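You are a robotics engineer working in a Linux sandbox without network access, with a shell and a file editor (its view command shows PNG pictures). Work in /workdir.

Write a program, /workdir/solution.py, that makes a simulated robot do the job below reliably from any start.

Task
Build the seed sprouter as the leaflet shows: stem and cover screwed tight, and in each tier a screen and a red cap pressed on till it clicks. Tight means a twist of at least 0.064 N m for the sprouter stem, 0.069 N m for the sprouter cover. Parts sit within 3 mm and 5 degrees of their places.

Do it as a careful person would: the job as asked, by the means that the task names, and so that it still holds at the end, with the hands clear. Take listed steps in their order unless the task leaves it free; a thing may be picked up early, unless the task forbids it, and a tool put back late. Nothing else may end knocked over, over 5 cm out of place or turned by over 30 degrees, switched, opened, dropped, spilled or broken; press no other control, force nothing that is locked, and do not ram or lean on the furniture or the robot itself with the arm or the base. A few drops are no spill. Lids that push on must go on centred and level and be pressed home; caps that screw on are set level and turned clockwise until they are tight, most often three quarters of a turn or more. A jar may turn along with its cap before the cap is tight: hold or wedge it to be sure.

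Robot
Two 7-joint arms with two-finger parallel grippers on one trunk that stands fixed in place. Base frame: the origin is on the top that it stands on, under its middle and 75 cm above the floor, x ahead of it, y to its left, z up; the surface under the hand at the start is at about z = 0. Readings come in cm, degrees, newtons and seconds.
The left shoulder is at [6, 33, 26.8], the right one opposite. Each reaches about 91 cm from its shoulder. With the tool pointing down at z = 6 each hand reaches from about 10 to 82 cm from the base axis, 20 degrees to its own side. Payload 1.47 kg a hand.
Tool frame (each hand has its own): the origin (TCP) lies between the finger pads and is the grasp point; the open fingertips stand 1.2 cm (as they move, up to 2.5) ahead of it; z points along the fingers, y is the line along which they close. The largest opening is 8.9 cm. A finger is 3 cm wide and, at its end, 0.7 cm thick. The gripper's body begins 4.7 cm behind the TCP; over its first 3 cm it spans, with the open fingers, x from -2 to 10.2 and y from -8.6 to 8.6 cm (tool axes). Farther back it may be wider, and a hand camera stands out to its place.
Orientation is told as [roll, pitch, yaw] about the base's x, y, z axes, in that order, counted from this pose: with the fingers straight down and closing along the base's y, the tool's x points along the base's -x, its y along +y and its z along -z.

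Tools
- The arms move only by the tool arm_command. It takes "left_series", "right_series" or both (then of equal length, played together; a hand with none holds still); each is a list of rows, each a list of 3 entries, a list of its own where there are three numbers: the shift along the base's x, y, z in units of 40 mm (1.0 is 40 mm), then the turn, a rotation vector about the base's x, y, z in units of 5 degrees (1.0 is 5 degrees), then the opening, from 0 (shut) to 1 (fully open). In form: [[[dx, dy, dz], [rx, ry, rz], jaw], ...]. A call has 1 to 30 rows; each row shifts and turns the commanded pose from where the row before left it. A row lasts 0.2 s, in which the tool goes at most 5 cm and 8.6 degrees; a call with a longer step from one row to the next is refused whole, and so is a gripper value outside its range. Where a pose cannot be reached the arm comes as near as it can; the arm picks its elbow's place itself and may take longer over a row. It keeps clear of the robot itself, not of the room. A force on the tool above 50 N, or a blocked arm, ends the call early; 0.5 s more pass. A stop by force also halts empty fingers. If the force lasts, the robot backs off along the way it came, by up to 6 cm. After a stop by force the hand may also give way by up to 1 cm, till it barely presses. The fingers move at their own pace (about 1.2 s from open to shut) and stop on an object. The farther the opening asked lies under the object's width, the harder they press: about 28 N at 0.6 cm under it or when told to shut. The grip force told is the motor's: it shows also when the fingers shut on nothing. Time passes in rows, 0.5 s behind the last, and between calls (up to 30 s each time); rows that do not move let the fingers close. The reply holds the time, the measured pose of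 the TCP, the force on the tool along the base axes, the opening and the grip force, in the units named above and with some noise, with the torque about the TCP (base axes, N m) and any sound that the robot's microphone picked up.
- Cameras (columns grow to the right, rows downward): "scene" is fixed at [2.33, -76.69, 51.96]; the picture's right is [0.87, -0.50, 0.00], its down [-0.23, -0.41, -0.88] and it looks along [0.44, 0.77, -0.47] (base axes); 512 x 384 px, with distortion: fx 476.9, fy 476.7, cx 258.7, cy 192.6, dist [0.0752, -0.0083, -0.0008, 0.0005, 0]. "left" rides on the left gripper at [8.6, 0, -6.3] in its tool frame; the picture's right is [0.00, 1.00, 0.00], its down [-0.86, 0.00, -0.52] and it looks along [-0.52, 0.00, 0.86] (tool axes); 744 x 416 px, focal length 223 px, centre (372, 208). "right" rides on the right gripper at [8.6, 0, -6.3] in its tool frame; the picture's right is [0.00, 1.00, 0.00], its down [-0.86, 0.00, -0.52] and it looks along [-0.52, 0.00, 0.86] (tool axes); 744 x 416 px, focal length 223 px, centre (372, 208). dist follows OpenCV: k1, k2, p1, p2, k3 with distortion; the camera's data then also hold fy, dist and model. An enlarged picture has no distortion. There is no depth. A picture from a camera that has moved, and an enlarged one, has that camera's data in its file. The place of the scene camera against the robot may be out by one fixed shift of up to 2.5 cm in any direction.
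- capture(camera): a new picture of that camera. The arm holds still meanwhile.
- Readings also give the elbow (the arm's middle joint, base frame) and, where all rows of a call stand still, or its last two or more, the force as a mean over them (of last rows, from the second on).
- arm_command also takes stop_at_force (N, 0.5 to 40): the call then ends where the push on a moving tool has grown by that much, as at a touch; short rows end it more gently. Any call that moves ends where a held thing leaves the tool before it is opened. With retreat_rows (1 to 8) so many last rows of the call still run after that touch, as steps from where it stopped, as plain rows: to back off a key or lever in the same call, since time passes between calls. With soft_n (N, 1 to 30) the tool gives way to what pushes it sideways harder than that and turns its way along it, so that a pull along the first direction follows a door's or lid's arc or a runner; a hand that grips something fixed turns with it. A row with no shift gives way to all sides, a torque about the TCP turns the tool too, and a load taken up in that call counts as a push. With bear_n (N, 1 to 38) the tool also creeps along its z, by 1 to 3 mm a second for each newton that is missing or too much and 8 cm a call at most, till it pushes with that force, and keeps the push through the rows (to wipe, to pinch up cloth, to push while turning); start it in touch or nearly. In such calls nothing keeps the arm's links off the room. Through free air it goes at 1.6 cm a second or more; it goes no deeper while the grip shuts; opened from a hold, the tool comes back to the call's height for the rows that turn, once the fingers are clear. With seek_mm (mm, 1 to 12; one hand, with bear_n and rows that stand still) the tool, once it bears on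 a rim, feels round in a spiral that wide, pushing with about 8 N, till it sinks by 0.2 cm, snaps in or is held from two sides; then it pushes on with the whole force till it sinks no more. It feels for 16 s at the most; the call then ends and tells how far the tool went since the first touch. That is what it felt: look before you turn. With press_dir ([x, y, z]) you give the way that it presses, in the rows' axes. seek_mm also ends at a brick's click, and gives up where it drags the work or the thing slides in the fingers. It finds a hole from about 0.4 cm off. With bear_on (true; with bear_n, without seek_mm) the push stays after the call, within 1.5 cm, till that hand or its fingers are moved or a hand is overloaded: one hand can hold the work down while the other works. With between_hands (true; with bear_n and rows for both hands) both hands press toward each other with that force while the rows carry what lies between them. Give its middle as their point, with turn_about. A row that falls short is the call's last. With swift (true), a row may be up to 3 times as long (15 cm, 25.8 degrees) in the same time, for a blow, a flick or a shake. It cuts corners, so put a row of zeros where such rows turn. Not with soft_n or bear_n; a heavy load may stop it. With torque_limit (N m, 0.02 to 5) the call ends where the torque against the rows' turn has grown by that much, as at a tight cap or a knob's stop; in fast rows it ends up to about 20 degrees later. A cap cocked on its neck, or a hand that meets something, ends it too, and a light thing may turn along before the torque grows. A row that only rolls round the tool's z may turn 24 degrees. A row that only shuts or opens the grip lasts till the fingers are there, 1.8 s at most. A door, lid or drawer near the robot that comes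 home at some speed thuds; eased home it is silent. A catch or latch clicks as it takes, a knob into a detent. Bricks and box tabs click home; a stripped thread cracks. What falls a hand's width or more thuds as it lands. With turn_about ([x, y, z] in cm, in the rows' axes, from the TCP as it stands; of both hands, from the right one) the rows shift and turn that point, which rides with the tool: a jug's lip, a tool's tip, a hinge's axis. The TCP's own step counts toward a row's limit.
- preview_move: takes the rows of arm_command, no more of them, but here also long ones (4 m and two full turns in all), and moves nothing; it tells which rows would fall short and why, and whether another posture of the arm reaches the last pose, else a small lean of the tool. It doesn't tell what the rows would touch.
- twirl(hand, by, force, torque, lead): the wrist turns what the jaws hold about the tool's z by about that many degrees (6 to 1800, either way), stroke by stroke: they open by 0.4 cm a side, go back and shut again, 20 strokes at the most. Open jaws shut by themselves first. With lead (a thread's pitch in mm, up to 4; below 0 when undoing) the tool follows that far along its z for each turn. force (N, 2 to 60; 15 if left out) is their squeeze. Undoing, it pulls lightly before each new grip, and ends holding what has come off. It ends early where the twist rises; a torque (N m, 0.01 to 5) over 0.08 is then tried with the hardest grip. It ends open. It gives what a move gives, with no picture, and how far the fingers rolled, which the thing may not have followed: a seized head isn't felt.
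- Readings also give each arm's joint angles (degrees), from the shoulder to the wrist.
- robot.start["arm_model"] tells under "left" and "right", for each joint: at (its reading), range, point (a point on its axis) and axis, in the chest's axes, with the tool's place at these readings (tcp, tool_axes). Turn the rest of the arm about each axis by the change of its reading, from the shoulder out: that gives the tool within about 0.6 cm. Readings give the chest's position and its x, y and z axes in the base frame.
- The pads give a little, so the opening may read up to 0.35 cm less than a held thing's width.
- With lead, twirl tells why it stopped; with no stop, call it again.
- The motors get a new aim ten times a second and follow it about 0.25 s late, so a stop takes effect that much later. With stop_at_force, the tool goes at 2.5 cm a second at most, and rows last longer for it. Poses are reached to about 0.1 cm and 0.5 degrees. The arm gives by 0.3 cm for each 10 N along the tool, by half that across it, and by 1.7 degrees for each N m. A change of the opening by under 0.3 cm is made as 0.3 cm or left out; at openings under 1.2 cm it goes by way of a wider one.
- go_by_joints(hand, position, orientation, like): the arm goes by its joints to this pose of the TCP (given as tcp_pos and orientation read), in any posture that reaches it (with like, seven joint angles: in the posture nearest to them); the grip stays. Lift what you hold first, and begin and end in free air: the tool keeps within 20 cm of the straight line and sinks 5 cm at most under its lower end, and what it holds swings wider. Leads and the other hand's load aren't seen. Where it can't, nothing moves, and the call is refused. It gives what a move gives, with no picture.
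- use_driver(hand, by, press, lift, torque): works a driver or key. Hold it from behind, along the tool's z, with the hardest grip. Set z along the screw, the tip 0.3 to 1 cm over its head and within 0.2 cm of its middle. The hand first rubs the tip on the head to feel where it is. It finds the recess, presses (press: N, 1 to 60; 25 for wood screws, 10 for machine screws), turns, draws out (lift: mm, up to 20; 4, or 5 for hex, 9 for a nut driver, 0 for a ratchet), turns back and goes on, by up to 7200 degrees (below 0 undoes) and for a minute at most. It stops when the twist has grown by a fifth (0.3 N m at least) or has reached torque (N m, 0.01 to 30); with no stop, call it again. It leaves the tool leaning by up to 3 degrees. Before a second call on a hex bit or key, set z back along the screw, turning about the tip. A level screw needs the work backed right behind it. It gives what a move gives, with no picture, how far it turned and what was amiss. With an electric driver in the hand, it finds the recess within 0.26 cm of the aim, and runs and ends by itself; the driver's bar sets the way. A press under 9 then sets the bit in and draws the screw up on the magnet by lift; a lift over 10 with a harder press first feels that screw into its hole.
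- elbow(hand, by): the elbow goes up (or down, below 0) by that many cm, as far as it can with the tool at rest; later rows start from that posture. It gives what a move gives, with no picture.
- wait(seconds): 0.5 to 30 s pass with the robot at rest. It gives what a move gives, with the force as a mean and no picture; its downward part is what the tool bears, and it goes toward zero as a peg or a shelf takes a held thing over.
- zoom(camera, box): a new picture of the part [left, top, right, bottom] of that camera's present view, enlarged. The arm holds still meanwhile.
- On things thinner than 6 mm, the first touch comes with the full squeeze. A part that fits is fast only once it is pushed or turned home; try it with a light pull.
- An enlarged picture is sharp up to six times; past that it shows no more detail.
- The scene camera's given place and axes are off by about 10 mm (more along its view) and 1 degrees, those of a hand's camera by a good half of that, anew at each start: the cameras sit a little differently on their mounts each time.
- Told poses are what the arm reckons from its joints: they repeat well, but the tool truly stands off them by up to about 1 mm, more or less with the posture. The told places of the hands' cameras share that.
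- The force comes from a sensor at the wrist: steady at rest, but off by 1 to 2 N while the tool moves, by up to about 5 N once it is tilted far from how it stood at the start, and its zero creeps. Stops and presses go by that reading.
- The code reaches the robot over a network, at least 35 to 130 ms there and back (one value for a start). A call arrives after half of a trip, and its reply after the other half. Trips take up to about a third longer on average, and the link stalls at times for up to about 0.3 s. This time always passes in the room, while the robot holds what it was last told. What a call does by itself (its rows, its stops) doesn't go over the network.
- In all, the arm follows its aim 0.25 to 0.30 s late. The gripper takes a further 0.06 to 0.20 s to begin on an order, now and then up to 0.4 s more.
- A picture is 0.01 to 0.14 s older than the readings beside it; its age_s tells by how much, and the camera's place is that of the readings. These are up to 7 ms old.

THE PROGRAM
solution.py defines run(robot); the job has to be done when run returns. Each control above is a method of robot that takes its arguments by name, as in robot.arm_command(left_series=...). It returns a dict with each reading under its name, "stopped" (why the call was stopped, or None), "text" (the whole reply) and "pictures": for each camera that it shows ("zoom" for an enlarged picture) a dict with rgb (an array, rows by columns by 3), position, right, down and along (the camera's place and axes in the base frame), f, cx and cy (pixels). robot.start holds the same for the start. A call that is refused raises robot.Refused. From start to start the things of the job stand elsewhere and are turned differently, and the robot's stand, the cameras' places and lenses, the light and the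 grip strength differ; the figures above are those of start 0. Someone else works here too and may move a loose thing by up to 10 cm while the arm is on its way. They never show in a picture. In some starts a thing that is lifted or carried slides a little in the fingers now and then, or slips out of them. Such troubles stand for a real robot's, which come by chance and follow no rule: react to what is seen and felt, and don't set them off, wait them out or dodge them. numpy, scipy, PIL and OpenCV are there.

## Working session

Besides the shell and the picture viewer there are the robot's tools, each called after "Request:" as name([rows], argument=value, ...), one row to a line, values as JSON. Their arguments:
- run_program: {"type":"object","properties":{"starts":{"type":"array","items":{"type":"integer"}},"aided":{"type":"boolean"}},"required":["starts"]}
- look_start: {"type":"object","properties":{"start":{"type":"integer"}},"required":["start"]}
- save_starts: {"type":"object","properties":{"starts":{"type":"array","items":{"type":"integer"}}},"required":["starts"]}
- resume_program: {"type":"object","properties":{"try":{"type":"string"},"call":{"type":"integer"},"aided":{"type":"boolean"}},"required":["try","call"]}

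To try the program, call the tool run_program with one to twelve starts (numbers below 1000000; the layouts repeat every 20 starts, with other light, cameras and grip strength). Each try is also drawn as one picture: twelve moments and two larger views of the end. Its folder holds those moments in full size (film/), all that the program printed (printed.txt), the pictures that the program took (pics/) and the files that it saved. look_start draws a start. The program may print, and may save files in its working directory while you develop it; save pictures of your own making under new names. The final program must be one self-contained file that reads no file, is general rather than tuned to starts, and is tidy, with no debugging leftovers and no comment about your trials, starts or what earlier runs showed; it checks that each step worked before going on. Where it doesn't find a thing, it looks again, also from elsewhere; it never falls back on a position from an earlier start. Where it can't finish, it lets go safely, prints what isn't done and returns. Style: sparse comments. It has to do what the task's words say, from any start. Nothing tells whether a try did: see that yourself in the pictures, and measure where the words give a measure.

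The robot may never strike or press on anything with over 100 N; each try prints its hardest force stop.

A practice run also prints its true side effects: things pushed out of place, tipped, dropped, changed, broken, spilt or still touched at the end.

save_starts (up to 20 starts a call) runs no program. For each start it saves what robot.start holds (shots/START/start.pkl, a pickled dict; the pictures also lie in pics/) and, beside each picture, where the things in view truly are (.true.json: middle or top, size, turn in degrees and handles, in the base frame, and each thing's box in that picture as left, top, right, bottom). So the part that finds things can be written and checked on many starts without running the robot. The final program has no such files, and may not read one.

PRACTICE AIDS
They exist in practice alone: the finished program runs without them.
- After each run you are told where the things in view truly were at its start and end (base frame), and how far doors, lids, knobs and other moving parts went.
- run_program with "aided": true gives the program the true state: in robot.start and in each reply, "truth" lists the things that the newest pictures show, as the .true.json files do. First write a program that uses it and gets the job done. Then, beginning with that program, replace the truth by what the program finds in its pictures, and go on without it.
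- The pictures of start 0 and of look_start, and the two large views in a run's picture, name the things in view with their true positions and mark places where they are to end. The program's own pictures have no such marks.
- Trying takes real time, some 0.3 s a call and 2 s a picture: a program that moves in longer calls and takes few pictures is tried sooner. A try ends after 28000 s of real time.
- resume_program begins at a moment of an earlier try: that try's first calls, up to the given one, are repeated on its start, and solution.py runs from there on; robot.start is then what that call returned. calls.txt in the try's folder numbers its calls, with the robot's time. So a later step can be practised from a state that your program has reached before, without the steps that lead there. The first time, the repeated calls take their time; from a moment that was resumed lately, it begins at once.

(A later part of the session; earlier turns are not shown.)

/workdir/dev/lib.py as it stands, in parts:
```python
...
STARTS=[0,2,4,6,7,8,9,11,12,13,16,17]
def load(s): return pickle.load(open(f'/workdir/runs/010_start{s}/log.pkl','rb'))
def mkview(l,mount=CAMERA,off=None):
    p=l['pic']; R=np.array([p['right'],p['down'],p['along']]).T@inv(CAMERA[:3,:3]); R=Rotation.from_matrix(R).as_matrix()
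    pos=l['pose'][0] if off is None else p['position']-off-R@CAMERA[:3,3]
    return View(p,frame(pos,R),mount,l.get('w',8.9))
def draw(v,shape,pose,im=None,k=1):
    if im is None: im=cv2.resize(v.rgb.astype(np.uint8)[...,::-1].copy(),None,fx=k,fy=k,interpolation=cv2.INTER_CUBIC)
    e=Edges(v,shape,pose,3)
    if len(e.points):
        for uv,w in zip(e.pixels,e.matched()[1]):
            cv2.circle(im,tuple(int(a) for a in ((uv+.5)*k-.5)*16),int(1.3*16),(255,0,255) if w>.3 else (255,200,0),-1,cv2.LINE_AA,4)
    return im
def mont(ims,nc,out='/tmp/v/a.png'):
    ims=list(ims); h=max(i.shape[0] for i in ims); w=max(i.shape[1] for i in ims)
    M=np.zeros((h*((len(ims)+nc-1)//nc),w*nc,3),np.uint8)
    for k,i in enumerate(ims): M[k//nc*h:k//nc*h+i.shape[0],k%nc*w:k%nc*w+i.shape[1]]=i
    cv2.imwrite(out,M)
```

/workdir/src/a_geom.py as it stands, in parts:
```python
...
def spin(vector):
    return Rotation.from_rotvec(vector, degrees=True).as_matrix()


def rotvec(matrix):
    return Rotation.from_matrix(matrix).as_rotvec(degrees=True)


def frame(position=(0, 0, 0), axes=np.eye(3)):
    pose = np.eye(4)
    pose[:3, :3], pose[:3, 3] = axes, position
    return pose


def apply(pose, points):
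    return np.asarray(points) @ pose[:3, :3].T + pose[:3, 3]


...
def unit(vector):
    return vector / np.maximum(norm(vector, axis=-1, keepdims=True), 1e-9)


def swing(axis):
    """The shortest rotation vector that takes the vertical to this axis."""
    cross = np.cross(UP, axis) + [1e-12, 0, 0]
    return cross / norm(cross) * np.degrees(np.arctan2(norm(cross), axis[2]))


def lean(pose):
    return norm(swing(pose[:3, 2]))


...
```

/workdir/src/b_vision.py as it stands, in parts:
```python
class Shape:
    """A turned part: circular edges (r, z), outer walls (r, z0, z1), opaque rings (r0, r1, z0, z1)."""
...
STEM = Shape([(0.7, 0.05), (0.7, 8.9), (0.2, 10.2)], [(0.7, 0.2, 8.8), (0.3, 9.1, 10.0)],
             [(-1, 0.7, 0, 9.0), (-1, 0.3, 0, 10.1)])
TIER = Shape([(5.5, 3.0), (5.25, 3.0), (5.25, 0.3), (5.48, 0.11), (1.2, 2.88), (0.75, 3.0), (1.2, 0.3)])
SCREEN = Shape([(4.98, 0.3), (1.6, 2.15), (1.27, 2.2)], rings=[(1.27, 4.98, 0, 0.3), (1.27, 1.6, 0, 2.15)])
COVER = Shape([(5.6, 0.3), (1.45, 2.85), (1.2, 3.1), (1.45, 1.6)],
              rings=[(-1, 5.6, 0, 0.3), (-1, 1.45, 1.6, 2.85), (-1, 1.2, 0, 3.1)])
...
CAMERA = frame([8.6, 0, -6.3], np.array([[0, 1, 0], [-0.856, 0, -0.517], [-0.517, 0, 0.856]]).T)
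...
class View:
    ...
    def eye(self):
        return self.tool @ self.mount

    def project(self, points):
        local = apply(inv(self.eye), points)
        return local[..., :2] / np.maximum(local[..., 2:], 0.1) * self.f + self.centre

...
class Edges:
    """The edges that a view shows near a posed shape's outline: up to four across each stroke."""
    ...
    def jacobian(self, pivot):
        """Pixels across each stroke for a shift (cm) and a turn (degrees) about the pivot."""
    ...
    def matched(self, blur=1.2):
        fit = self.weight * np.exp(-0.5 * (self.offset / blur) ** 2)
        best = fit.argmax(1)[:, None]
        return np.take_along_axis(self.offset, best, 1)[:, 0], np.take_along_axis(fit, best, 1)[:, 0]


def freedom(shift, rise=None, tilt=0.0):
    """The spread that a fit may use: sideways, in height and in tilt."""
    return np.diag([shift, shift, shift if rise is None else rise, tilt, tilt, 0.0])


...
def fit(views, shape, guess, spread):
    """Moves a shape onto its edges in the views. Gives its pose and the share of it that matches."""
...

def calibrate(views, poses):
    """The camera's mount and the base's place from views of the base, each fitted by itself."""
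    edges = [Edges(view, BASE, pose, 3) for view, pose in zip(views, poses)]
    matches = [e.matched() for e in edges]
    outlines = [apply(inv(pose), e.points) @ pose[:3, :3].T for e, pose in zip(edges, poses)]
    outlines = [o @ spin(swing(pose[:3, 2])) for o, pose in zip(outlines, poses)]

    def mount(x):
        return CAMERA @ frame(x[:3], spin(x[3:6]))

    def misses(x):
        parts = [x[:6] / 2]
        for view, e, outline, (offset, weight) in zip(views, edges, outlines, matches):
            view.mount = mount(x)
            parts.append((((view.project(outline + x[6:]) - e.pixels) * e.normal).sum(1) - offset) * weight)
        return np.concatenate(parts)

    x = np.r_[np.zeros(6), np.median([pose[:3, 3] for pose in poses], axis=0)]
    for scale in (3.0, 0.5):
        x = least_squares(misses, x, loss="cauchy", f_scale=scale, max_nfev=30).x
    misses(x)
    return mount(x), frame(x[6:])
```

View /tmp/v/a.png

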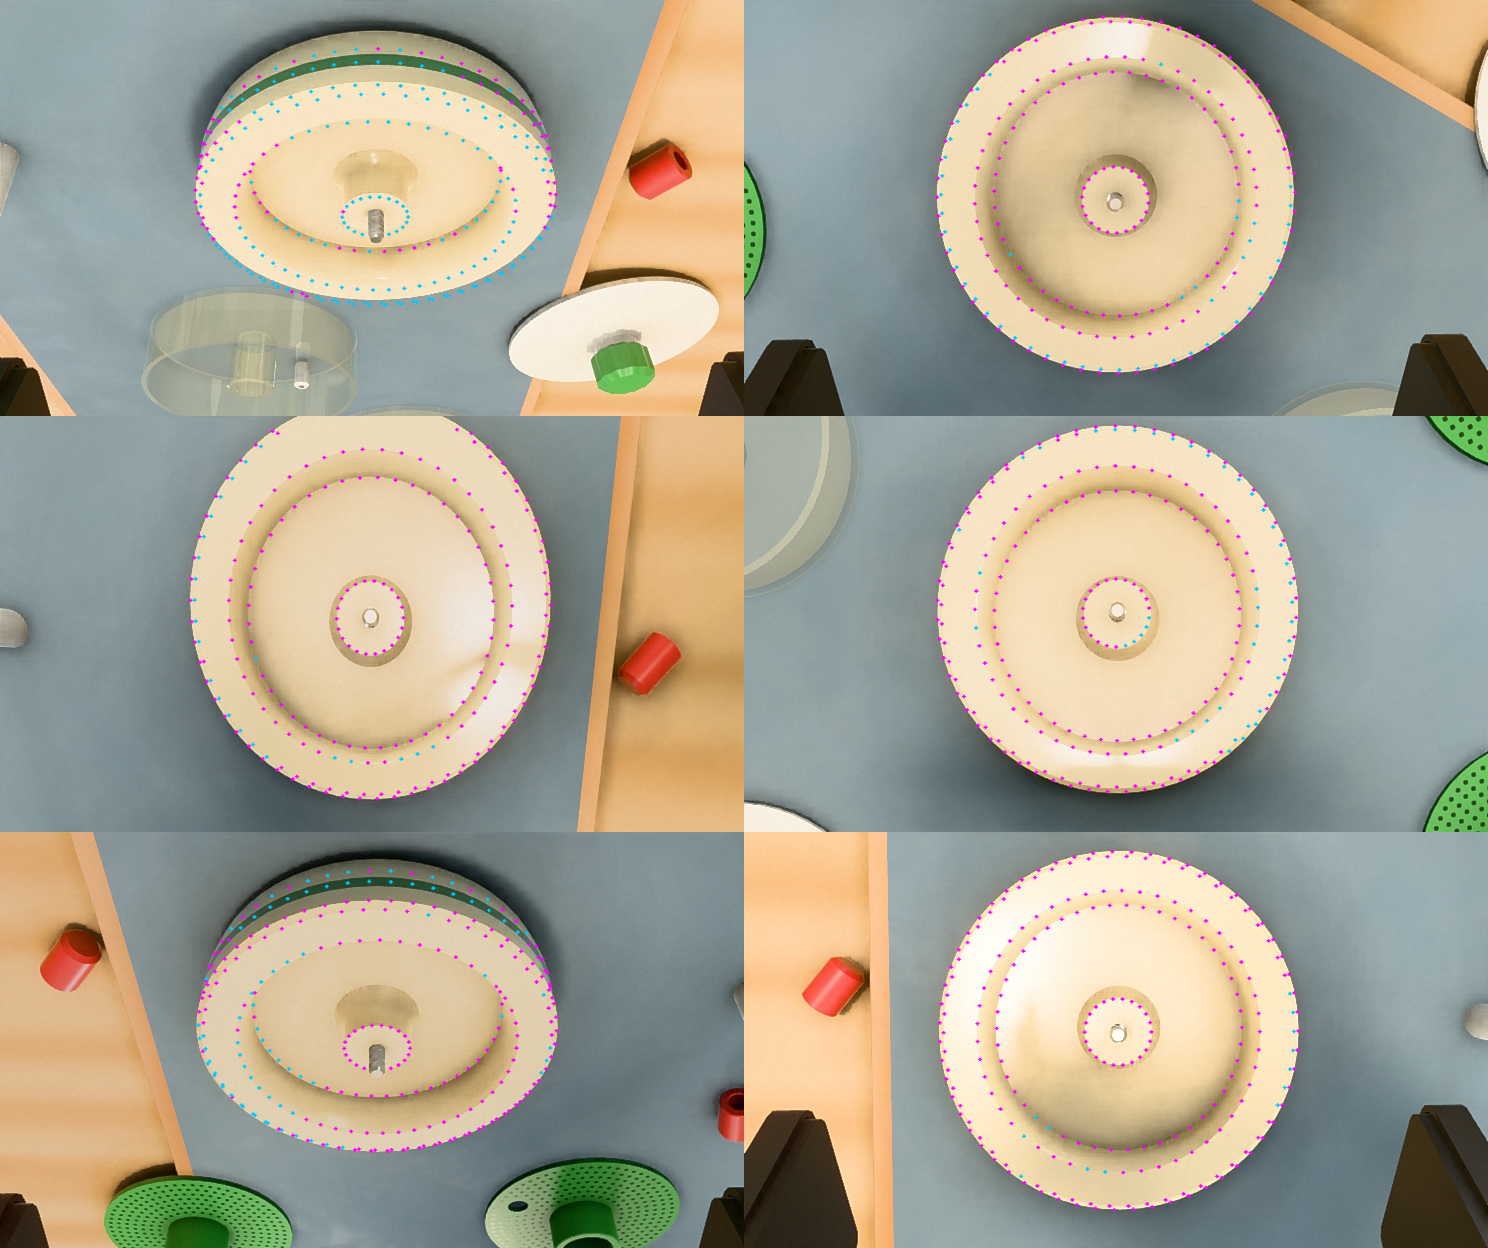

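```bash
cd /workdir && cat >> dev/lib.py <<'EOF'
def offs(L,h): return np.mean([l['pic']['position']-mkview(l).eye[:3,3] for l in L[:-1] if l['h']==h],0)
def rzfit(items,circ,reach=3,its=4,fix=None):
    # items: (view,pose,rings); refine one circle (r,z)
    r,z=circ
    for it in range(its):
        A=[];b=[];W=[]
        for v,pose,rings in items:
            e=Edges(v,Shape([(r,z)],rings=rings),pose,reach)
            if not len(e.points): continue
            o,w=e.matched(reach/2 if it<2 else 1); J=e.jacobian(pose[:3,3])[:,:3]@pose[:3,:3]
            rad=unit(apply(inv(pose),e.points)*[1,1,0]); A.append(np.c_[(J*rad).sum(1),J[:,2]]); b.append(o); W.append(w)
        A,b,W=map(np.concatenate,(A,b,W)); reg=np.diag([1e9 if fix=='r' else 1,1e9 if fix=='z' else 1])
        d=np.linalg.solve(A.T*W@A+reg,A.T*W@b); r+=d[0]; z+=d[1]
    return round(float(r),3),round(float(z),3),'share',round(float(W.mean()),2),'n',len(W),'rms',round(float(np.sqrt((W*(b-A@d)**2).sum()/W.sum())),2)
EOF
cat > /tmp/t1.py <<'EOF'
exec(open('/workdir/dev/lib.py').read())
BASE=Shape([(6.5, 2.8), (6.3, 3.0), (5.08, 3.0), (4.69, 1.35), (1.2, 3.0)],rings=BASE.rings)
items=[]
for s in STARTS[:6]:
    L=load(s)
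    for h in SIDES:
        B=[t for t in L[-1]['T'] if 'base' in t['name']][0]['centre']; o=offs(L,h)
        V=[mkview(l,off=o) for l in L if l['name'].startswith('cal_'+h)]
        F=[fit([v],BASE,frame([B[0],B[1],.9]),freedom(.6,.6,1)) for v in V]
        m,b=calibrate(V,[f[0] for f in F]); D=inv(CAMERA)@m
        F2=[fit([v],BASE,b,freedom(.1,.1,0)) for v in V]
        print(s,h,np.array([f[1] for f in F]),D[:3,3],rotvec(D[:3,:3]),b[:3,3],np.array([norm(f[0][:3,3]-b[:3,3]) for f in F2]))
        items+=[(v,f[0],BASE.rings) for v,f in zip(V,F2)]
for c in BASE.circles+[(1.6,1.3),(.2,4.2)]: print(c,rzfit(items,c))
for z in np.arange(0,2.7,.2): print(round(z,1),rzfit(items[0::6]+items[4::6],(6.5,z),fix='r',reach=2))
EOF
python3 /tmp/t1.py
```

```text
0 left [0.697 0.712 0.705 0.728 0.646 0.728] [ 0.135 -0.131  0.004] [ 0.559 -0.168 -0.089] [35.045 -0.032  0.886] [0.02  0.022 0.015 0.038 0.032 0.02 ]
0 right [0.662 0.725 0.747 0.757 0.718 0.751] [-0.464 -0.008 -0.605] [ 0.414  0.029 -0.129] [35.065 -0.007  0.947] [0.07  0.019 0.016 0.016 0.024 0.065]
2 left [0.711 0.699 0.738 0.727 0.63  0.724] [ 0.244  0.135 -0.938] [-0.277  0.615  0.223] [35.038 -0.032  0.893] [0.157 0.035 0.003 0.023 0.061 0.021]
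2 right [0.643 0.702 0.738 0.743 0.724 0.752] [ 0.459  0.502 -0.797] [ 0.051 -0.944  0.286] [35.028 -0.099  0.898] [0.202 0.123 0.03  0.114 0.167 0.039]
4 left [0.659 0.694 0.721 0.633 0.662 0.747] [-0.343  0.287 -0.723] [ 0.343 -0.423 -0.181] [30.074 -0.083  0.812] [0.074 0.118 0.016 0.019 0.081 0.053]
4 right [0.68  0.724 0.733 0.724 0.677 0.747] [ 1.11  -0.394  0.054] [-0.225 -1.299 -0.593] [30.073 -0.081  1.015] [0.09  0.032 0.011 0.059 0.192 0.085]
6 left [0.65  0.687 0.671 0.684 0.661 0.699] [ 0.191  0.371 -0.634] [-0.156  0.225 -0.124] [34.962 -0.072  0.868] [0.07  0.034 0.036 0.059 0.068 0.023]
6 right [0.618 0.64  0.678 0.651 0.619 0.651] [ 0.988  0.134 -0.221] [ 0.091 -0.407 -0.374] [35.069 -0.038  0.74 ] [0.02  0.033 0.061 0.029 0.057 0.174]
7 left [0.654 0.623 0.649 0.611 0.582 0.642] [ 0.198  0.088 -0.227] [0.418 0.132 0.371] [34.996 -0.034  0.908] [0.056 0.015 0.048 0.019 0.015 0.009]
7 right [0.625 0.65  0.704 0.675 0.719 0.683] [-0.486 -0.463  0.273] [ 0.555 -0.137 -0.343] [35.026 -0.007  0.935] [0.069 0.004 0.025 0.012 0.031 0.008]
8 left [0.637 0.684 0.684 0.698 0.652 0.691] [0.269 0.536 0.099] [-0.176 -0.304  0.085] [29.964  0.008  0.894] [0.039 0.026 0.019 0.023 0.056 0.008]
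8 right [0.694 0.733 0.741 0.726 0.657 0.713] [ 0.386  0.021 -0.337] [-0.506 -0.962  0.216] [29.977  0.036  0.891] [0.072 0.012 0.027 0.023 0.091 0.007]
(6.5, 2.8) (6.501, 2.801, 'share', 0.89, 'n', 4084, 'rms', 0.29)
(6.3, 3.0) (6.292, 2.999, 'share', 0.49, 'n', 4109, 'rms', 0.34)
(5.08, 3.0) (5.079, 3.001, 'share', 0.55, 'n', 3528, 'rms', 0.39)
(4.69, 1.35) (4.693, 1.379, 'share', 0.71, 'n', 2855, 'rms', 0.34)
(1.2, 3.0) (1.21, 2.985, 'share', 0.81, 'n', 1536, 'rms', 0.29)
(1.6, 1.3) (1.594, 1.294, 'share', 0.79, 'n', 1632, 'rms', 0.17)
(0.2, 4.2) (0.198, 4.182, 'share', 0.79, 'n', 1080, 'rms', 0.45)
0.0 (6.5, 0.042, 'share', 0.23, 'n', 611, 'rms', 0.88)
0.2 (6.5, 0.222, 'share', 0.29, 'n', 615, 'rms', 0.93)
0.4 (6.5, 0.376, 'share', 0.27, 'n', 615, 'rms', 0.86)
0.6 (6.5, 0.574, 'share', 0.54, 'n', 615, 'rms', 0.78)
0.8 (6.5, 0.826, 'share', 0.37, 'n', 615, 'rms', 0.89)
1.0 (6.5, 1.008, 'share', 0.43, 'n', 615, 'rms', 0.79)
1.2 (6.5, 1.128, 'share', 0.39, 'n', 615, 'rms', 0.64)
1.4 (6.5, 1.407, 'share', 0.37, 'n', 615, 'rms', 0.79)
1.6 (6.5, 1.589, 'share', 0.83, 'n', 615, 'rms', 0.4)
1.8 (6.5, 1.59, 'share', 0.81, 'n', 615, 'rms', 0.4)
2.0 (6.5, 2.065, 'share', 0.85, 'n', 615, 'rms', 0.38)
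2.2 (6.5, 2.065, 'share', 0.85, 'n', 615, 'rms', 0.38)
2.4 (6.5, 2.418, 'share', 0.22, 'n', 617, 'rms', 0.78)
2.6 (6.5, 2.582, 'share', 0.26, 'n', 635, 'rms', 0.76)
```

```bash
cd /workdir && sed -i 's/^BASE = Shape(.*/BASE = Shape([(6.5, 2.8), (6.29, 3.0), (5.08, 3.0), (4.69, 1.38), (1.2, 3.0), (1.6, 1.3), (6.5, 1.59), (6.5, 2.06)],/' src/b_vision.py && cat > /tmp/t1.py <<'EOF'
exec(open('/workdir/dev/lib.py').read())
for s in STARTS[:6]:
    L=load(s)
    for h in SIDES:
        B=[t for t in L[-1]['T'] if 'base' in t['name']][0]['centre']; o=offs(L,h)
        LL=[l for l in L if l['name'].startswith('cal_'+h)]
        V=[mkview(l,off=o) for l in LL]
        F=[fit([v],BASE,frame([B[0],B[1],.9]),freedom(.6,.6,1)) for v in V]
        m,b=calibrate(V,[f[0] for f in F]); D=inv(CAMERA)@m
        F2=[fit([v],BASE,b,freedom(.1,.1,0)) for v in V]
        print(s,h,[l['pic']['f'] for l in L if l['name']=='wide_'+h+'0'],D[:3,3],rotvec(D[:3,:3]),b[:3,3],o)
        if s in(2,4):
          for l,v,f,g in zip(LL,V,F2,F): print('    ',(f[0][:3,3]-b[:3,3]),(f[0][:3,3]-b[:3,3])@v.eye[:3,:3],round(f[1],2),round(g[1],2),l['q'],l['pic']['age_s'],l['pose'][0]-v.tool[:3,3])
EOF
python3 /tmp/t1.py
```

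```text
0 left [222.8] [ 0.132 -0.138  0.005] [ 0.546 -0.164 -0.067] [35.045 -0.032  0.886] [-0.003 -0.021 -0.041]
0 right [222.8] [-0.445 -0.012 -0.593] [ 0.409 -0.012 -0.135] [35.063 -0.002  0.942] [0.033 0.093 0.015]
2 left [222.8] [ 0.178  0.143 -0.93 ] [-0.26   0.751  0.252] [35.037 -0.034  0.888] [ 0.016 -0.013 -0.021]
     [-0.014  0.076  0.119] [-0.011  0.05  -0.132] 0.7 0.74 [-29.2 -40.1  46.9 150.7  55.6  67.   74.5] 0.022 [ 0.006 -0.021 -0.032]
     [0.004 0.014 0.032] [ 0.015  0.    -0.032] 0.71 0.71 [-80.4 -47.5 101.5  92.6  41.  103.9 165.3] 0.05 [0.006 0.001 0.015]
     [0.001 0.002 0.005] [ 0.001  0.    -0.005] 0.76 0.76 [-63.4 -39.9 102.5  97.2  31.5  81.9 123. ] 0.044 [-0.014  0.01  -0.02 ]
     [ 0.002  0.009 -0.02 ] [-0.009 -0.004  0.02 ] 0.73 0.74 [  6.2 -37.3  58.9 147.3  14.   42.   53.1] 0.048 [-0.02  -0.012  0.017]
     [ 0.005  0.009 -0.068] [-0.006 -0.043  0.053] 0.65 0.68 [ 15.5  40.2  63.4  86.2 -38.5  91.2  -7.7] 0.039 [-0.018  0.024  0.059]
     [-0.003  0.005 -0.021] [0.002 0.004 0.021] 0.74 0.74 [-67.2  50.1 106.9 146.2 -42.8  37.  -19.8] 0.021 [ 0.019  0.034 -0.018]
2 right [222.8] [ 0.348  0.198 -0.768] [-0.518 -0.716  0.408] [35.02  -0.124  0.753] [-0.088 -0.09   0.012]
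     [-0.019 -0.028 -0.016] [ 0.018 -0.03  -0.014] 0.67 0.7 [-30.2 -40.2  47.6 150.4  55.7  67.6  73.9] 0.03 [-0.024  0.004  0.048]
     [ 0.002 -0.008  0.001] [-0.008 -0.002 -0.001] 0.71 0.72 [-80.6 -47.9 101.4  92.2  41.2 104.4 165.2] 0.044 [ 0.008 -0.001  0.003]
     [0.002 0.038 0.011] [-0.001  0.039  0.003] 0.76 0.76 [-63.2 -40.2 102.1  97.4  32.   82.  123. ] 0.039 [-0.034 -0.029  0.036]
     [ 0.001 -0.019  0.144] [ 0.017  0.016 -0.143] 0.76 0.76 [  6.3 -36.9  58.8 147.2  13.5  42.1  53.4] 0.02 [-0.032  0.014 -0.012]
     [0.015 0.212 0.338] [ 0.01   0.101 -0.386] 0.72 0.75 [ 15.1  40.6  64.1  86.  -38.9  91.5  -7.5] 0.034 [-0.01  -0.026 -0.005]
     [-0.     0.079  0.185] [-0.003 -0.074 -0.187] 0.76 0.76 [-67.4  49.9 106.8 146.3 -42.5  36.6 -20.2] 0.042 [-0.01  -0.041 -0.012]
4 left [222.8] [-0.393  0.276 -0.732] [ 0.326 -0.341 -0.113] [30.073 -0.074  0.808] [-0.031 -0.003 -0.023]
     [-0.003  0.062  0.048] [-0.003  0.001 -0.078] 0.69 0.7 [-20.  -51.   41.2 158.1  56.5  71.8  77.5] 0.095 [0.023 0.002 0.002]
     [0.04  0.092 0.017] [ 0.099 -0.01  -0.019] 0.71 0.71 [-68.2 -47.7  94.2 101.4  42.8 103.6 165.9] 0.089 [-0.02   0.011  0.014]
     [-0.006 -0.005  0.027] [-0.007  0.014 -0.024] 0.74 0.74 [-51.3 -42.3  94.3 103.1  34.9  83.1 124.3] 0.083 [ 0.002 -0.011 -0.032]
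     [-0.011 -0.018  0.011] [ 0.018  0.012 -0.009] 0.65 0.65 [ 12.5 -44.1  59.9 148.6  19.3  47.9  55.3] 0.11 [-0.003 -0.011 -0.013]
     [-0.002  0.048 -0.046] [0.003 0.    0.066] 0.7 0.71 [ 14.9  36.1  65.7  93.1 -35.   88.5  -3.2] 0.093 [-0.027  0.019  0.036]
     [ 0.047 -0.034  0.056] [-0.047 -0.033 -0.056] 0.76 0.76 [-72.1  51.4 114.  153.5 -44.3  36.  -13.5] 0.105 [-0.013  0.031  0.02 ]
4 right [222.8] [ 1.12  -0.375  0.088] [-0.179 -1.341 -0.532] [30.07  -0.076  0.986] [0.066 0.    0.01 ]
     [-0.036 -0.028 -0.008] [ 0.035 -0.023 -0.019] 0.63 0.73 [-20.4 -51.6  41.5 158.3  57.   72.2  76.8] 0.101 [ 0.021 -0.016  0.022]
     [ 0.015 -0.034  0.026] [-0.037 -0.001 -0.025] 0.71 0.74 [-68.3 -47.8  94.2 101.1  42.7 103.8 166.1] 0.104 [0.009 0.027 0.016]
     [-0.007  0.007  0.019] [ 0.007  0.014 -0.016] 0.74 0.76 [-50.9 -42.4  94.  103.3  34.9  83.  124.5] 0.098 [ 0.017 -0.007  0.014]
     [-0.009  0.009  0.062] [-0.011  0.016 -0.06 ] 0.73 0.74 [ 12.5 -44.2  59.9 148.6  19.5  47.9  55.3] 0.082 [-0.01   0.004 -0.008]
     [0.074 0.108 0.109] [ 0.069  0.005 -0.155] 0.65 0.72 [ 14.7  36.2  65.8  93.  -34.9  88.5  -3.2] 0.089 [-0.015 -0.028 -0.042]
     [-0.012  0.008 -0.084] [-0.01  -0.01   0.084] 0.74 0.76 [-72.   51.4 113.9 153.6 -44.5  35.7 -13.5] 0.107 [ 0.02  -0.05   0.015]
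6 left [222.8] [ 0.225  0.401 -0.636] [-0.091  0.164 -0.126] [34.959 -0.063  0.855] [-0.031 -0.007 -0.02 ]
6 right [222.8] [ 0.95   0.129 -0.213] [ 0.084 -0.348 -0.311] [35.069 -0.036  0.728] [0.035 0.044 0.017]
7 left [222.8] [ 0.202  0.097 -0.221] [0.439 0.123 0.375] [34.995 -0.032  0.901] [ 0.006 -0.027 -0.028]
7 right [222.8] [-0.473 -0.448  0.282] [ 0.59  -0.168 -0.327] [35.023 -0.008  0.927] [-0.008  0.069  0.015]
8 left [222.8] [0.282 0.533 0.101] [-0.183 -0.338  0.105] [29.965  0.008  0.889] [-0.037  0.032 -0.02 ]
8 right [222.8] [ 0.413  0.024 -0.331] [-0.498 -1.021  0.203] [29.977  0.037  0.888] [0.053 0.01  0.021]
```

```bash
cd /workdir && cat > /tmp/t1.py <<'EOF'
exec(open('/workdir/dev/lib.py').read())
out=[]
for s in STARTS:
    L=load(s)
    for h in SIDES:
        B=[t for t in L[-1]['T'] if 'base' in t['name']][0]['centre']; o=offs(L,h)
        LL=[l for l in L if l['name'].startswith('cal_'+h)]
        V=[mkview(l,off=o) for l in LL]
        F=[fit([v],BASE,fit([v],BASE,frame([B[0],B[1],.9]),freedom(.6,.6,1))[0],freedom(.3,.3,1)) for v in V]
        out.append(dict(s=s,h=h,B=B,o=o,q=[l['q'] for l in LL],tool=[v.tool for v in V],loc=[inv(v.eye)@f[0] for v,f in zip(V,F)],sc=[f[1] for f in F]))
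pickle.dump(out,open('/tmp/cal.pkl','wb'))
EOF
python3 /tmp/t1.py; cat > /tmp/t2.py <<'EOF'
exec(open('/workdir/dev/lib.py').read())
D=pickle.load(open('/tmp/cal.pkl','rb'))
def solve(d,usef=False,sa=.15):
    def res(x,raw=False):
        m=CAMERA@frame(x[:3],spin(x[3:6])); P=[];A=[]
        for T,l in zip(d['tool'],d['loc']):
            l=l.copy(); c=apply(l,[0,0,2.5]); c[2]*=1+x[9]*.01*usef
            P.append(apply(T@m,c)-x[6:9]); A.append(swing((T@m@l)[:3,2])[:2])
        if raw: return np.array(P),np.array(A)
        return np.r_[np.ravel(P)/.04,np.ravel(A)/sa,x[:6]/.6,x[9]/.5]
    r=least_squares(res,np.r_[np.zeros(6),d['B'],0]); return r.x,res(r.x,True),np.sqrt(np.diag(inv(r.jac.T@r.jac)))
for usef in (0,1):
  for d in D:
    x,(P,A),sd=solve(d,usef)
    print(d['s'],d['h'][0],x[:6].round(2),(x[6:9]-np.r_[d['B'][:2],3.4]).round(2),'f',x[9].round(2),'pos',P.std(0).round(2),'ax',np.sqrt((A**2).mean(0)).round(2),'o',d['o'].round(2))
  print(sd)
EOF
python3 /tmp/t2.py
```

```text
0 l [ 0.03 -0.12 -0.    0.58  0.03 -0.04] [ 0.05 -0.03 -0.01] f 0.0 pos [0.01 0.02 0.02] ax [0.07 0.1 ] o [-0.   -0.02 -0.04]
0 r [-0.56  0.05 -0.6   0.55  0.22 -0.09] [ 0.06 -0.01  0.03] f 0.0 pos [0.01 0.01 0.04] ax [0.09 0.12] o [0.03 0.09 0.01]
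2 l [ 0.5   0.24 -0.92 -0.06  0.1   0.21] [ 0.04 -0.02 -0.02] f 0.0 pos [0.02 0.01 0.05] ax [0.15 0.1 ] o [ 0.02 -0.01 -0.02]
2 r [ 0.07  0.27 -0.65 -0.36 -0.17  0.4 ] [ 0.02 -0.07 -0.14] f 0.0 pos [0.03 0.04 0.11] ax [0.31 0.08] o [-0.09 -0.09  0.01]
4 l [-0.35  0.34 -0.75  0.44 -0.46  0.09] [ 0.09 -0.06 -0.06] f 0.0 pos [0.03 0.03 0.04] ax [0.1  0.12] o [-0.03 -0.   -0.02]
4 r [ 0.69 -0.28  0.13  0.05 -0.45 -0.4 ] [ 0.08 -0.07  0.04] f 0.0 pos [0.05 0.03 0.07] ax [0.14 0.17] o [0.07 0.   0.01]
6 l [ 0.19  0.4  -0.65 -0.1   0.22 -0.13] [-0.04 -0.05 -0.01] f 0.0 pos [0.01 0.03 0.04] ax [0.06 0.11] o [-0.03 -0.01 -0.02]
6 r [ 0.76  0.17 -0.22  0.1   0.04 -0.37] [ 0.08 -0.01 -0.12] f 0.0 pos [0.03 0.03 0.04] ax [0.05 0.09] o [0.04 0.04 0.02]
7 l [ 0.2   0.09 -0.21  0.44  0.11  0.42] [-0.   -0.03  0.  ] f 0.0 pos [0.01 0.02 0.02] ax [0.1  0.12] o [ 0.01 -0.03 -0.03]
7 r [-0.6  -0.46  0.31  0.58  0.08 -0.09] [ 0.01 -0.01  0.01] f 0.0 pos [0.02 0.02 0.01] ax [0.12 0.09] o [-0.01  0.07  0.02]
8 l [ 0.23  0.52  0.11 -0.21 -0.25  0.23] [-0.03 -0.   -0.01] f 0.0 pos [0.01 0.   0.02] ax [0.14 0.11] o [-0.04  0.03 -0.02]
8 r [ 0.24  0.01 -0.33 -0.51 -0.67  0.18] [-0.01  0.03 -0.01] f 0.0 pos [0.02 0.02 0.03] ax [0.1  0.16] o [0.05 0.01 0.02]
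9 l [-0.15  0.27 -0.87  0.25  0.47 -0.46] [-0.01 -0.05 -0.01] f 0.0 pos [0.09 0.07 0.04] ax [0.18 0.22] o [-0.03 -0.01 -0.03]
9 r [ 0.15  0.14  0.64  0.33 -0.18  0.25] [ 0.02 -0.04  0.01] f 0.0 pos [0.02 0.02 0.01] ax [0.11 0.06] o [0.07 0.03 0.02]
11 l [-0.03 -0.15  1.81  0.33 -0.53 -0.19] [-0.02 -0.02 -0.02] f 0.0 pos [0.02 0.02 0.03] ax [0.06 0.12] o [-0.02 -0.02 -0.04]
11 r [-0.09  0.22 -0.01  0.53  0.88 -0.08] [-0.01 -0.01 -0.02] f 0.0 pos [0.01 0.01 0.02] ax [0.06 0.09] o [-0.01  0.09  0.02]
12 l [-0.3  -0.13  0.16  0.08 -0.06 -0.3 ] [-0.02 -0.   -0.03] f 0.0 pos [0.01 0.01 0.01] ax [0.07 0.11] o [ 0.02  0.   -0.03]
12 r [ 0.25 -0.22  0.93 -0.43 -0.25 -0.39] [-0.01  0.   -0.02] f 0.0 pos [0.01 0.01 0.02] ax [0.04 0.08] o [-0.09 -0.02  0.03]
13 l [ 0.23 -0.   -0.11  0.39 -0.3  -0.26] [-0.08  0.05  0.07] f 0.0 pos [0.03 0.02 0.04] ax [0.21 0.1 ] o [-0.03 -0.02 -0.04]
13 r [-0.08  0.07  0.43  0.28  0.06  0.42] [0.06 0.   0.02] f 0.0 pos [0.02 0.02 0.03] ax [0.07 0.08] o [0.02 0.08 0.02]
16 l [-0.33  0.06  0.28  0.58 -0.3   0.31] [ 0.01  0.04 -0.01] f 0.0 pos [0.01 0.01 0.03] ax [0.22 0.08] o [-0.02 -0.   -0.03]
16 r [-0.3   0.29 -0.12  0.18  0.25 -0.65] [-0.02  0.01 -0.02] f 0.0 pos [0.01 0.01 0.02] ax [0.21 0.09] o [0.02 0.08 0.02]
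17 l [-0.07 -0.23  0.18  0.35 -0.51  0.27] [-0.05 -0.07 -0.04] f 0.0 pos [0.02 0.01 0.05] ax [0.07 0.15] o [ 0.04 -0.   -0.03]
17 r [-0.1  -0.27  0.42  0.39  0.02  0.66] [ 0.03  0.02 -0.04] f 0.0 pos [0.01 0.01 0.02] ax [0.04 0.12] o [-0.07 -0.04  0.01]
[0.037 0.034 0.045 0.058 0.077 0.128 0.017 0.017 0.048 0.5  ]
0 l [ 0.03 -0.12  0.04  0.59  0.03 -0.04] [ 0.05 -0.03 -0.02] f -0.15 pos [0.01 0.02 0.02] ax [0.07 0.1 ] o [-0.   -0.02 -0.04]
0 r [-0.56  0.05 -0.54  0.55  0.22 -0.09] [ 0.06 -0.01  0.02] f -0.19 pos [0.01 0.01 0.04] ax [0.09 0.12] o [0.03 0.09 0.01]
2 l [ 0.5   0.24 -0.81 -0.05  0.1   0.21] [ 0.04 -0.02 -0.03] f -0.34 pos [0.02 0.01 0.05] ax [0.15 0.1 ] o [ 0.02 -0.01 -0.02]
2 r [ 0.07  0.27 -0.8  -0.37 -0.17  0.4 ] [ 0.02 -0.07 -0.13] f 0.52 pos [0.03 0.04 0.11] ax [0.31 0.08] o [-0.09 -0.09  0.01]
4 l [-0.35  0.34 -0.62  0.44 -0.46  0.09] [ 0.09 -0.06 -0.07] f -0.42 pos [0.03 0.04 0.03] ax [0.1  0.12] o [-0.03 -0.   -0.02]
4 r [ 0.69 -0.28  0.14  0.05 -0.45 -0.4 ] [ 0.08 -0.07  0.04] f -0.03 pos [0.05 0.03 0.07] ax [0.14 0.17] o [0.07 0.   0.01]
6 l [ 0.2   0.4  -0.53 -0.09  0.22 -0.12] [-0.04 -0.06 -0.03] f -0.4 pos [0.01 0.03 0.03] ax [0.06 0.12] o [-0.03 -0.01 -0.02]
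6 r [ 0.76  0.16 -0.18  0.1   0.04 -0.37] [ 0.08 -0.01 -0.12] f -0.13 pos [0.03 0.03 0.04] ax [0.05 0.09] o [0.04 0.04 0.02]
7 l [ 0.2   0.09 -0.17  0.44  0.11  0.42] [-0.   -0.03 -0.  ] f -0.11 pos [0.01 0.02 0.02] ax [0.1  0.12] o [ 0.01 -0.03 -0.03]
7 r [-0.6  -0.46  0.3   0.58  0.08 -0.09] [ 0.01 -0.01  0.01] f 0.04 pos [0.02 0.02 0.02] ax [0.12 0.09] o [-0.01  0.07  0.02]
8 l [ 0.23  0.52  0.11 -0.21 -0.25  0.23] [-0.03 -0.   -0.01] f -0.02 pos [0.01 0.   0.02] ax [0.14 0.11] o [-0.04  0.03 -0.02]
8 r [ 0.24  0.01 -0.3  -0.51 -0.67  0.18] [-0.01  0.03 -0.02] f -0.11 pos [0.02 0.02 0.03] ax [0.1  0.16] o [0.05 0.01 0.02]
9 l [-0.15  0.27 -0.68  0.26  0.47 -0.46] [-0.01 -0.05 -0.03] f -0.64 pos [0.09 0.07 0.03] ax [0.18 0.22] o [-0.03 -0.01 -0.03]
9 r [ 0.15  0.14  0.64  0.33 -0.18  0.25] [ 0.02 -0.04  0.01] f -0.01 pos [0.02 0.02 0.01] ax [0.11 0.06] o [0.07 0.03 0.02]
11 l [-0.03 -0.15  1.7   0.33 -0.53 -0.19] [-0.02 -0.02 -0.01] f 0.4 pos [0.02 0.02 0.02] ax [0.06 0.12] o [-0.02 -0.02 -0.04]
11 r [-0.09  0.22 -0.05  0.53  0.87 -0.08] [-0.01 -0.01 -0.01] f 0.11 pos [0.01 0.01 0.02] ax [0.06 0.09] o [-0.01  0.09  0.02]
12 l [-0.3  -0.13  0.16  0.08 -0.06 -0.3 ] [-0.02 -0.   -0.03] f -0.01 pos [0.01 0.01 0.01] ax [0.07 0.11] o [ 0.02  0.   -0.03]
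12 r [ 0.25 -0.22  0.89 -0.43 -0.25 -0.39] [-0.01 -0.   -0.01] f 0.12 pos [0.01 0.01 0.02] ax [0.04 0.08] o [-0.09 -0.02  0.03]
13 l [ 0.23 -0.   -0.12  0.39 -0.3  -0.26] [-0.08  0.05  0.07] f 0.06 pos [0.03 0.02 0.04] ax [0.21 0.1 ] o [-0.03 -0.02 -0.04]
13 r [-0.08  0.07  0.48  0.29  0.06  0.42] [0.06 0.   0.01] f -0.19 pos [0.02 0.02 0.03] ax [0.07 0.08] o [0.02 0.08 0.02]
16 l [-0.33  0.06  0.3   0.58 -0.3   0.31] [ 0.01  0.04 -0.01] f -0.07 pos [0.01 0.01 0.03] ax [0.22 0.08] o [-0.02 -0.   -0.03]
16 r [-0.3   0.29 -0.12  0.18  0.25 -0.65] [-0.02  0.01 -0.02] f 0.01 pos [0.01 0.01 0.02] ax [0.21 0.09] o [0.02 0.08 0.02]
17 l [-0.07 -0.23  0.14  0.35 -0.51  0.27] [-0.05 -0.07 -0.04] f 0.13 pos [0.02 0.02 0.05] ax [0.07 0.15] o [ 0.04 -0.   -0.03]
17 r [-0.1  -0.27  0.37  0.38  0.02  0.66] [ 0.03  0.02 -0.03] f 0.17 pos [0.01 0.01 0.02] ax [0.04 0.12] o [-0.07 -0.04  0.01]
[0.037 0.034 0.126 0.058 0.077 0.128 0.017 0.017 0.049 0.412]
```

```bash
cd /workdir && python3 - <<'EOF'
s=open('src/b_vision.py').read()
i=s.index('def calibrate')
s=s[:i]+'''def calibrate(views, poses):
    """The camera's mount from the base's poses in several views. Also gives the base and the misfit."""
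    seen = [inv(view.eye) @ pose @ frame(2.5 * UP) for view, pose in zip(views, poses)]

    def mount(x):
        return CAMERA @ frame(x[:3], spin(x[3:6]))

    def misses(x):
        placed = [view.tool @ mount(x) @ pose for view, pose in zip(views, seen)]
        return np.concatenate([np.r_[(p[:3, 3] - x[6:]) / 0.04, swing(p[:3, 2])[:2] / 0.15] for p in placed]
                              + [x[:6] / 0.7])

    result = least_squares(misses, np.r_[np.zeros(6), apply(poses[0], 2.5 * UP)])
    return mount(result.x), frame(result.x[6:] - 2.5 * UP), np.sqrt(np.mean(result.fun ** 2))


'''
open('src/b_vision.py','w').write(s)
EOF
cat > /tmp/t1.py <<'EOF'
exec(open('/workdir/dev/lib.py').read())
M={}
for s in STARTS:
    L=load(s)
    for h in SIDES:
        B=[t for t in L[-1]['T'] if 'base' in t['name']][0]['centre']; o=offs(L,h)
        V=[mkview(l,off=o) for l in L if l['name'].startswith('cal_'+h)]
        F=[fit([v],BASE,frame([B[0],B[1],.9]),freedom(.8,.8,1))[0] for v in V]
        m,b,e=calibrate(V,F); M[s,h]=(m,o); print(s,h,round(e,2),end='; ')
pickle.dump(M,open('/workdir/dev/mounts.pkl','wb'))
EOF
python3 /tmp/t1.py; cat >> dev/lib.py <<'EOF'
if os.path.exists('/workdir/dev/mounts.pkl'): MOUNT=pickle.load(open('/workdir/dev/mounts.pkl','rb'))
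def looks(kind):
    for s in STARTS:
        for l in load(s):
            if l['name'].startswith(kind+'_'): yield s,l,mkview(l,*MOUNT[s,l['h']])
EOF
cat > /tmp/t2.py <<'EOF'
exec(open('/workdir/dev/lib.py').read())
rng=np.random.default_rng(1)
for kind,shape in (('tier',TIER),('screen',SCREEN),('cover',COVER),('stem',STEM)):
    items=[];E=[];t0=time.time()
    for s,l,v in looks(kind):
        t=l['t']; c=np.array(t['centre']); H=t['size'][2]
        g=frame(c-H/2*UP+rng.normal(size=3)*[.2,.2,.4])
        p,q=fit([v],shape,g,freedom(.3,.5,4 if kind!='stem' else 1))
        e=apply(p,H/2*UP)-c; E.append(np.r_[e,lean(p)-t['tilt'],q])
        if abs(e).max()>.2 or abs(E[-1][3])>1.3: print(kind,s,l['name'],E[-1],t['tilt'])
        else: items.append((v,p,shape.rings))
    E=np.array(E); print(kind,len(E),'mean',E.mean(0),'sd',E.std(0),'minq',E[:,4].min(),(time.time()-t0)/len(E))
    for c in shape.circles: print('   ',c,rzfit(items,c))
EOF
python3 /tmp/t2.py
```

```text
0 left 0.44; 0 right 0.61; 2 left 0.81; 2 right 1.5; 4 left 0.77; 4 right 1.09; 6 left 0.62; 6 right 0.72; 7 left 0.5; 7 right 0.53; 8 left 0.53; 8 right 0.67; 9 left 1.47; 9 right 0.5; 11 left 0.71; 11 right 0.46; 12 left 0.42; 12 right 0.46; 13 left 0.79; 13 right 0.55; 16 left 0.71; 16 right 0.65; 17 left 0.69; 17 right 0.46; tier 9 tier_left2 [ 0.107 -0.201  0.015  0.249  0.682] 0
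tier 9 tier_left3 [0.334 0.013 0.017 0.562 0.57 ] 8
tier 36 mean [ 0.016 -0.014 -0.058  0.194  0.644] sd [0.076 0.055 0.048 0.167 0.075] minq 0.4124694372463684 0.16591501898235744
    (5.5, 3.0) (5.501, 3.007, 'share', 0.76, 'n', 1768, 'rms', 0.15)
    (5.25, 3.0) (5.243, 3.0, 'share', 0.71, 'n', 1700, 'rms', 0.25)
    (5.25, 0.3) (5.248, 0.272, 'share', 0.66, 'n', 1700, 'rms', 0.29)
    (5.48, 0.11) (5.504, 0.095, 'share', 0.48, 'n', 1768, 'rms', 0.37)
    (1.2, 2.88) (1.201, 2.838, 'share', 0.51, 'n', 748, 'rms', 0.51)
    (0.75, 3.0) (0.752, 3.007, 'share', 0.71, 'n', 646, 'rms', 0.37)
    (1.2, 0.3) (1.201, 0.303, 'share', 0.66, 'n', 748, 'rms', 0.3)
screen 36 mean [ 0.022 -0.005  0.029  0.336  0.82 ] sd [0.055 0.046 0.038 0.229 0.032] minq 0.7649468417903916 0.06628689501020643
    (4.98, 0.3) (4.978, 0.298, 'share', 0.87, 'n', 1728, 'rms', 0.1)
    (1.6, 2.15) (1.62, 2.193, 'share', 0.75, 'n', 900, 'rms', 0.53)
    (1.27, 2.2) (1.276, 2.189, 'share', 0.82, 'n', 792, 'rms', 0.45)
cover 9 cover_left1 [ 0.397 -0.008 -0.055 -4.004  0.641] 9
cover 12 mean [ 0.044  0.001 -0.03  -0.212  0.761] sd [0.121 0.044 0.051 1.151 0.043] minq 0.641016398364906 0.07238233089447021
    (5.6, 0.3) (5.599, 0.301, 'share', 0.95, 'n', 583, 'rms', 0.06)
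    (1.45, 2.85) (1.485, 2.814, 'share', 0.69, 'n', 264, 'rms', 0.75)
    (1.2, 3.1) (1.196, 3.124, 'share', 0.65, 'n', 242, 'rms', 0.52)
    (1.45, 1.6) (1.473, 1.651, 'share', 0.42, 'n', 123, 'rms', 0.88)
stem 4 stem_right0 [ 0.077 -0.062 -0.159  1.756  0.77 ] 0
stem 9 stem_right0 [ 0.171  0.009 -0.368  0.28   0.673] 0
stem 12 stem_right0 [-0.027  0.076 -0.314  0.083  0.714] 0
stem 12 mean [ 0.041 -0.004 -0.075  0.715  0.751] sd [0.068 0.056 0.144 0.489 0.038] minq 0.6733428579307635 0.0807823936144511
    (0.7, 0.05) (0.71, 0.098, 'share', 0.91, 'n', 91, 'rms', 0.16)
    (0.7, 8.9) (0.706, 8.889, 'share', 0.44, 'n', 141, 'rms', 0.55)
    (0.2, 10.2) (0.21, 10.204, 'share', 0.47, 'n', 135, 'rms', 0.62)
```

```bash
cd /workdir && cat > /tmp/t2.py <<'EOF'
exec(open('/workdir/dev/lib.py').read())
rng=np.random.default_rng(1); ims=[]
def crop(v,shape,p,c,r,k):
    im=draw(v,shape,p,k=k); u=((v.project(c)+.5)*k).astype(int); im=cv2.copyMakeBorder(im,r,r,r,r,0); return im[u[1]:u[1]+2*r,u[0]:u[0]+2*r]
for kind,shape,ss,z,k in (('cover',COVER,(9,2,4),2,2),('screen',SCREEN,(9,),2,4),('stem',STEM,(4,9,12),9,6),('tier',TIER,(9,),2,1.5)):
    for s,l,v in looks(kind):
        if s not in ss: continue
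        t=l['t']; c=np.array(t['centre']); H=t['size'][2]
        p,q=fit([v],shape,frame(c-H/2*UP),freedom(.3,.5,4 if kind!='stem' else 1)); print(kind,s,p[:3,3],swing(p[:3,2]),t['centre'],t['tilt'],t['foot_top_z'])
        ims.append(crop(v,shape,p,apply(p,z*UP),250,k))
mont(ims,3)
EOF
python3 /tmp/t2.py
```

```text
cover 2 [22.379 15.579  0.588] [-0.151 -6.134  0.   ] [22.1, 15.6, 2.2] 6 [0.0, 4.3]
cover 4 [27.58  15.427  0.881] [-0.102 -0.035  0.   ] [27.5, 15.5, 2.5] 0 [0.9, 4.0]
cover 9 [24.775 14.98   0.749] [ 0.128 -9.134  0.   ] [24.3, 15.0, 2.4] 9 [-0.2, 5.0]
screen 9 [ 45.491 -15.754   0.99 ] [-0.567  0.384  0.   ] [45.5, -15.7, 2.0] 0 [0.9, 3.1]
screen 9 [ 47.481 -28.514   0.951] [0.088 0.532 0.   ] [47.5, -28.5, 2.0] 0 [0.9, 3.1]
screen 9 [ 32.9   -30.632   0.999] [-0.615  0.52   0.   ] [32.9, -30.6, 2.0] 0 [0.9, 3.1]
stem 4 [44.609 -0.164  0.878] [-1.064 -0.381  0.   ] [44.5, 0.0, 6.0] 0 [0.9, 11.1]
stem 9 [49.633 -0.007  1.257] [-0.19   0.453  0.   ] [49.5, 0.0, 6.0] 0 [0.9, 11.1]
stem 12 [49.484  0.035  1.018] [-0.223 -0.037  0.   ] [49.5, 0.0, 6.0] 0 [0.9, 11.1]
tier 9 [47.011 16.694  0.915] [-0.184 -0.166  0.   ] [46.9, 16.9, 2.4] 0 [0.9, 3.9]
tier 9 [24.358 32.412  0.734] [-0.051 -8.564  0.   ] [23.8, 32.4, 2.2] 8 [-0.2, 4.7]
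tier 9 [53.542 33.06   0.774] [0.305 0.004 0.   ] [53.4, 33.0, 2.4] 0 [0.9, 3.9]
```

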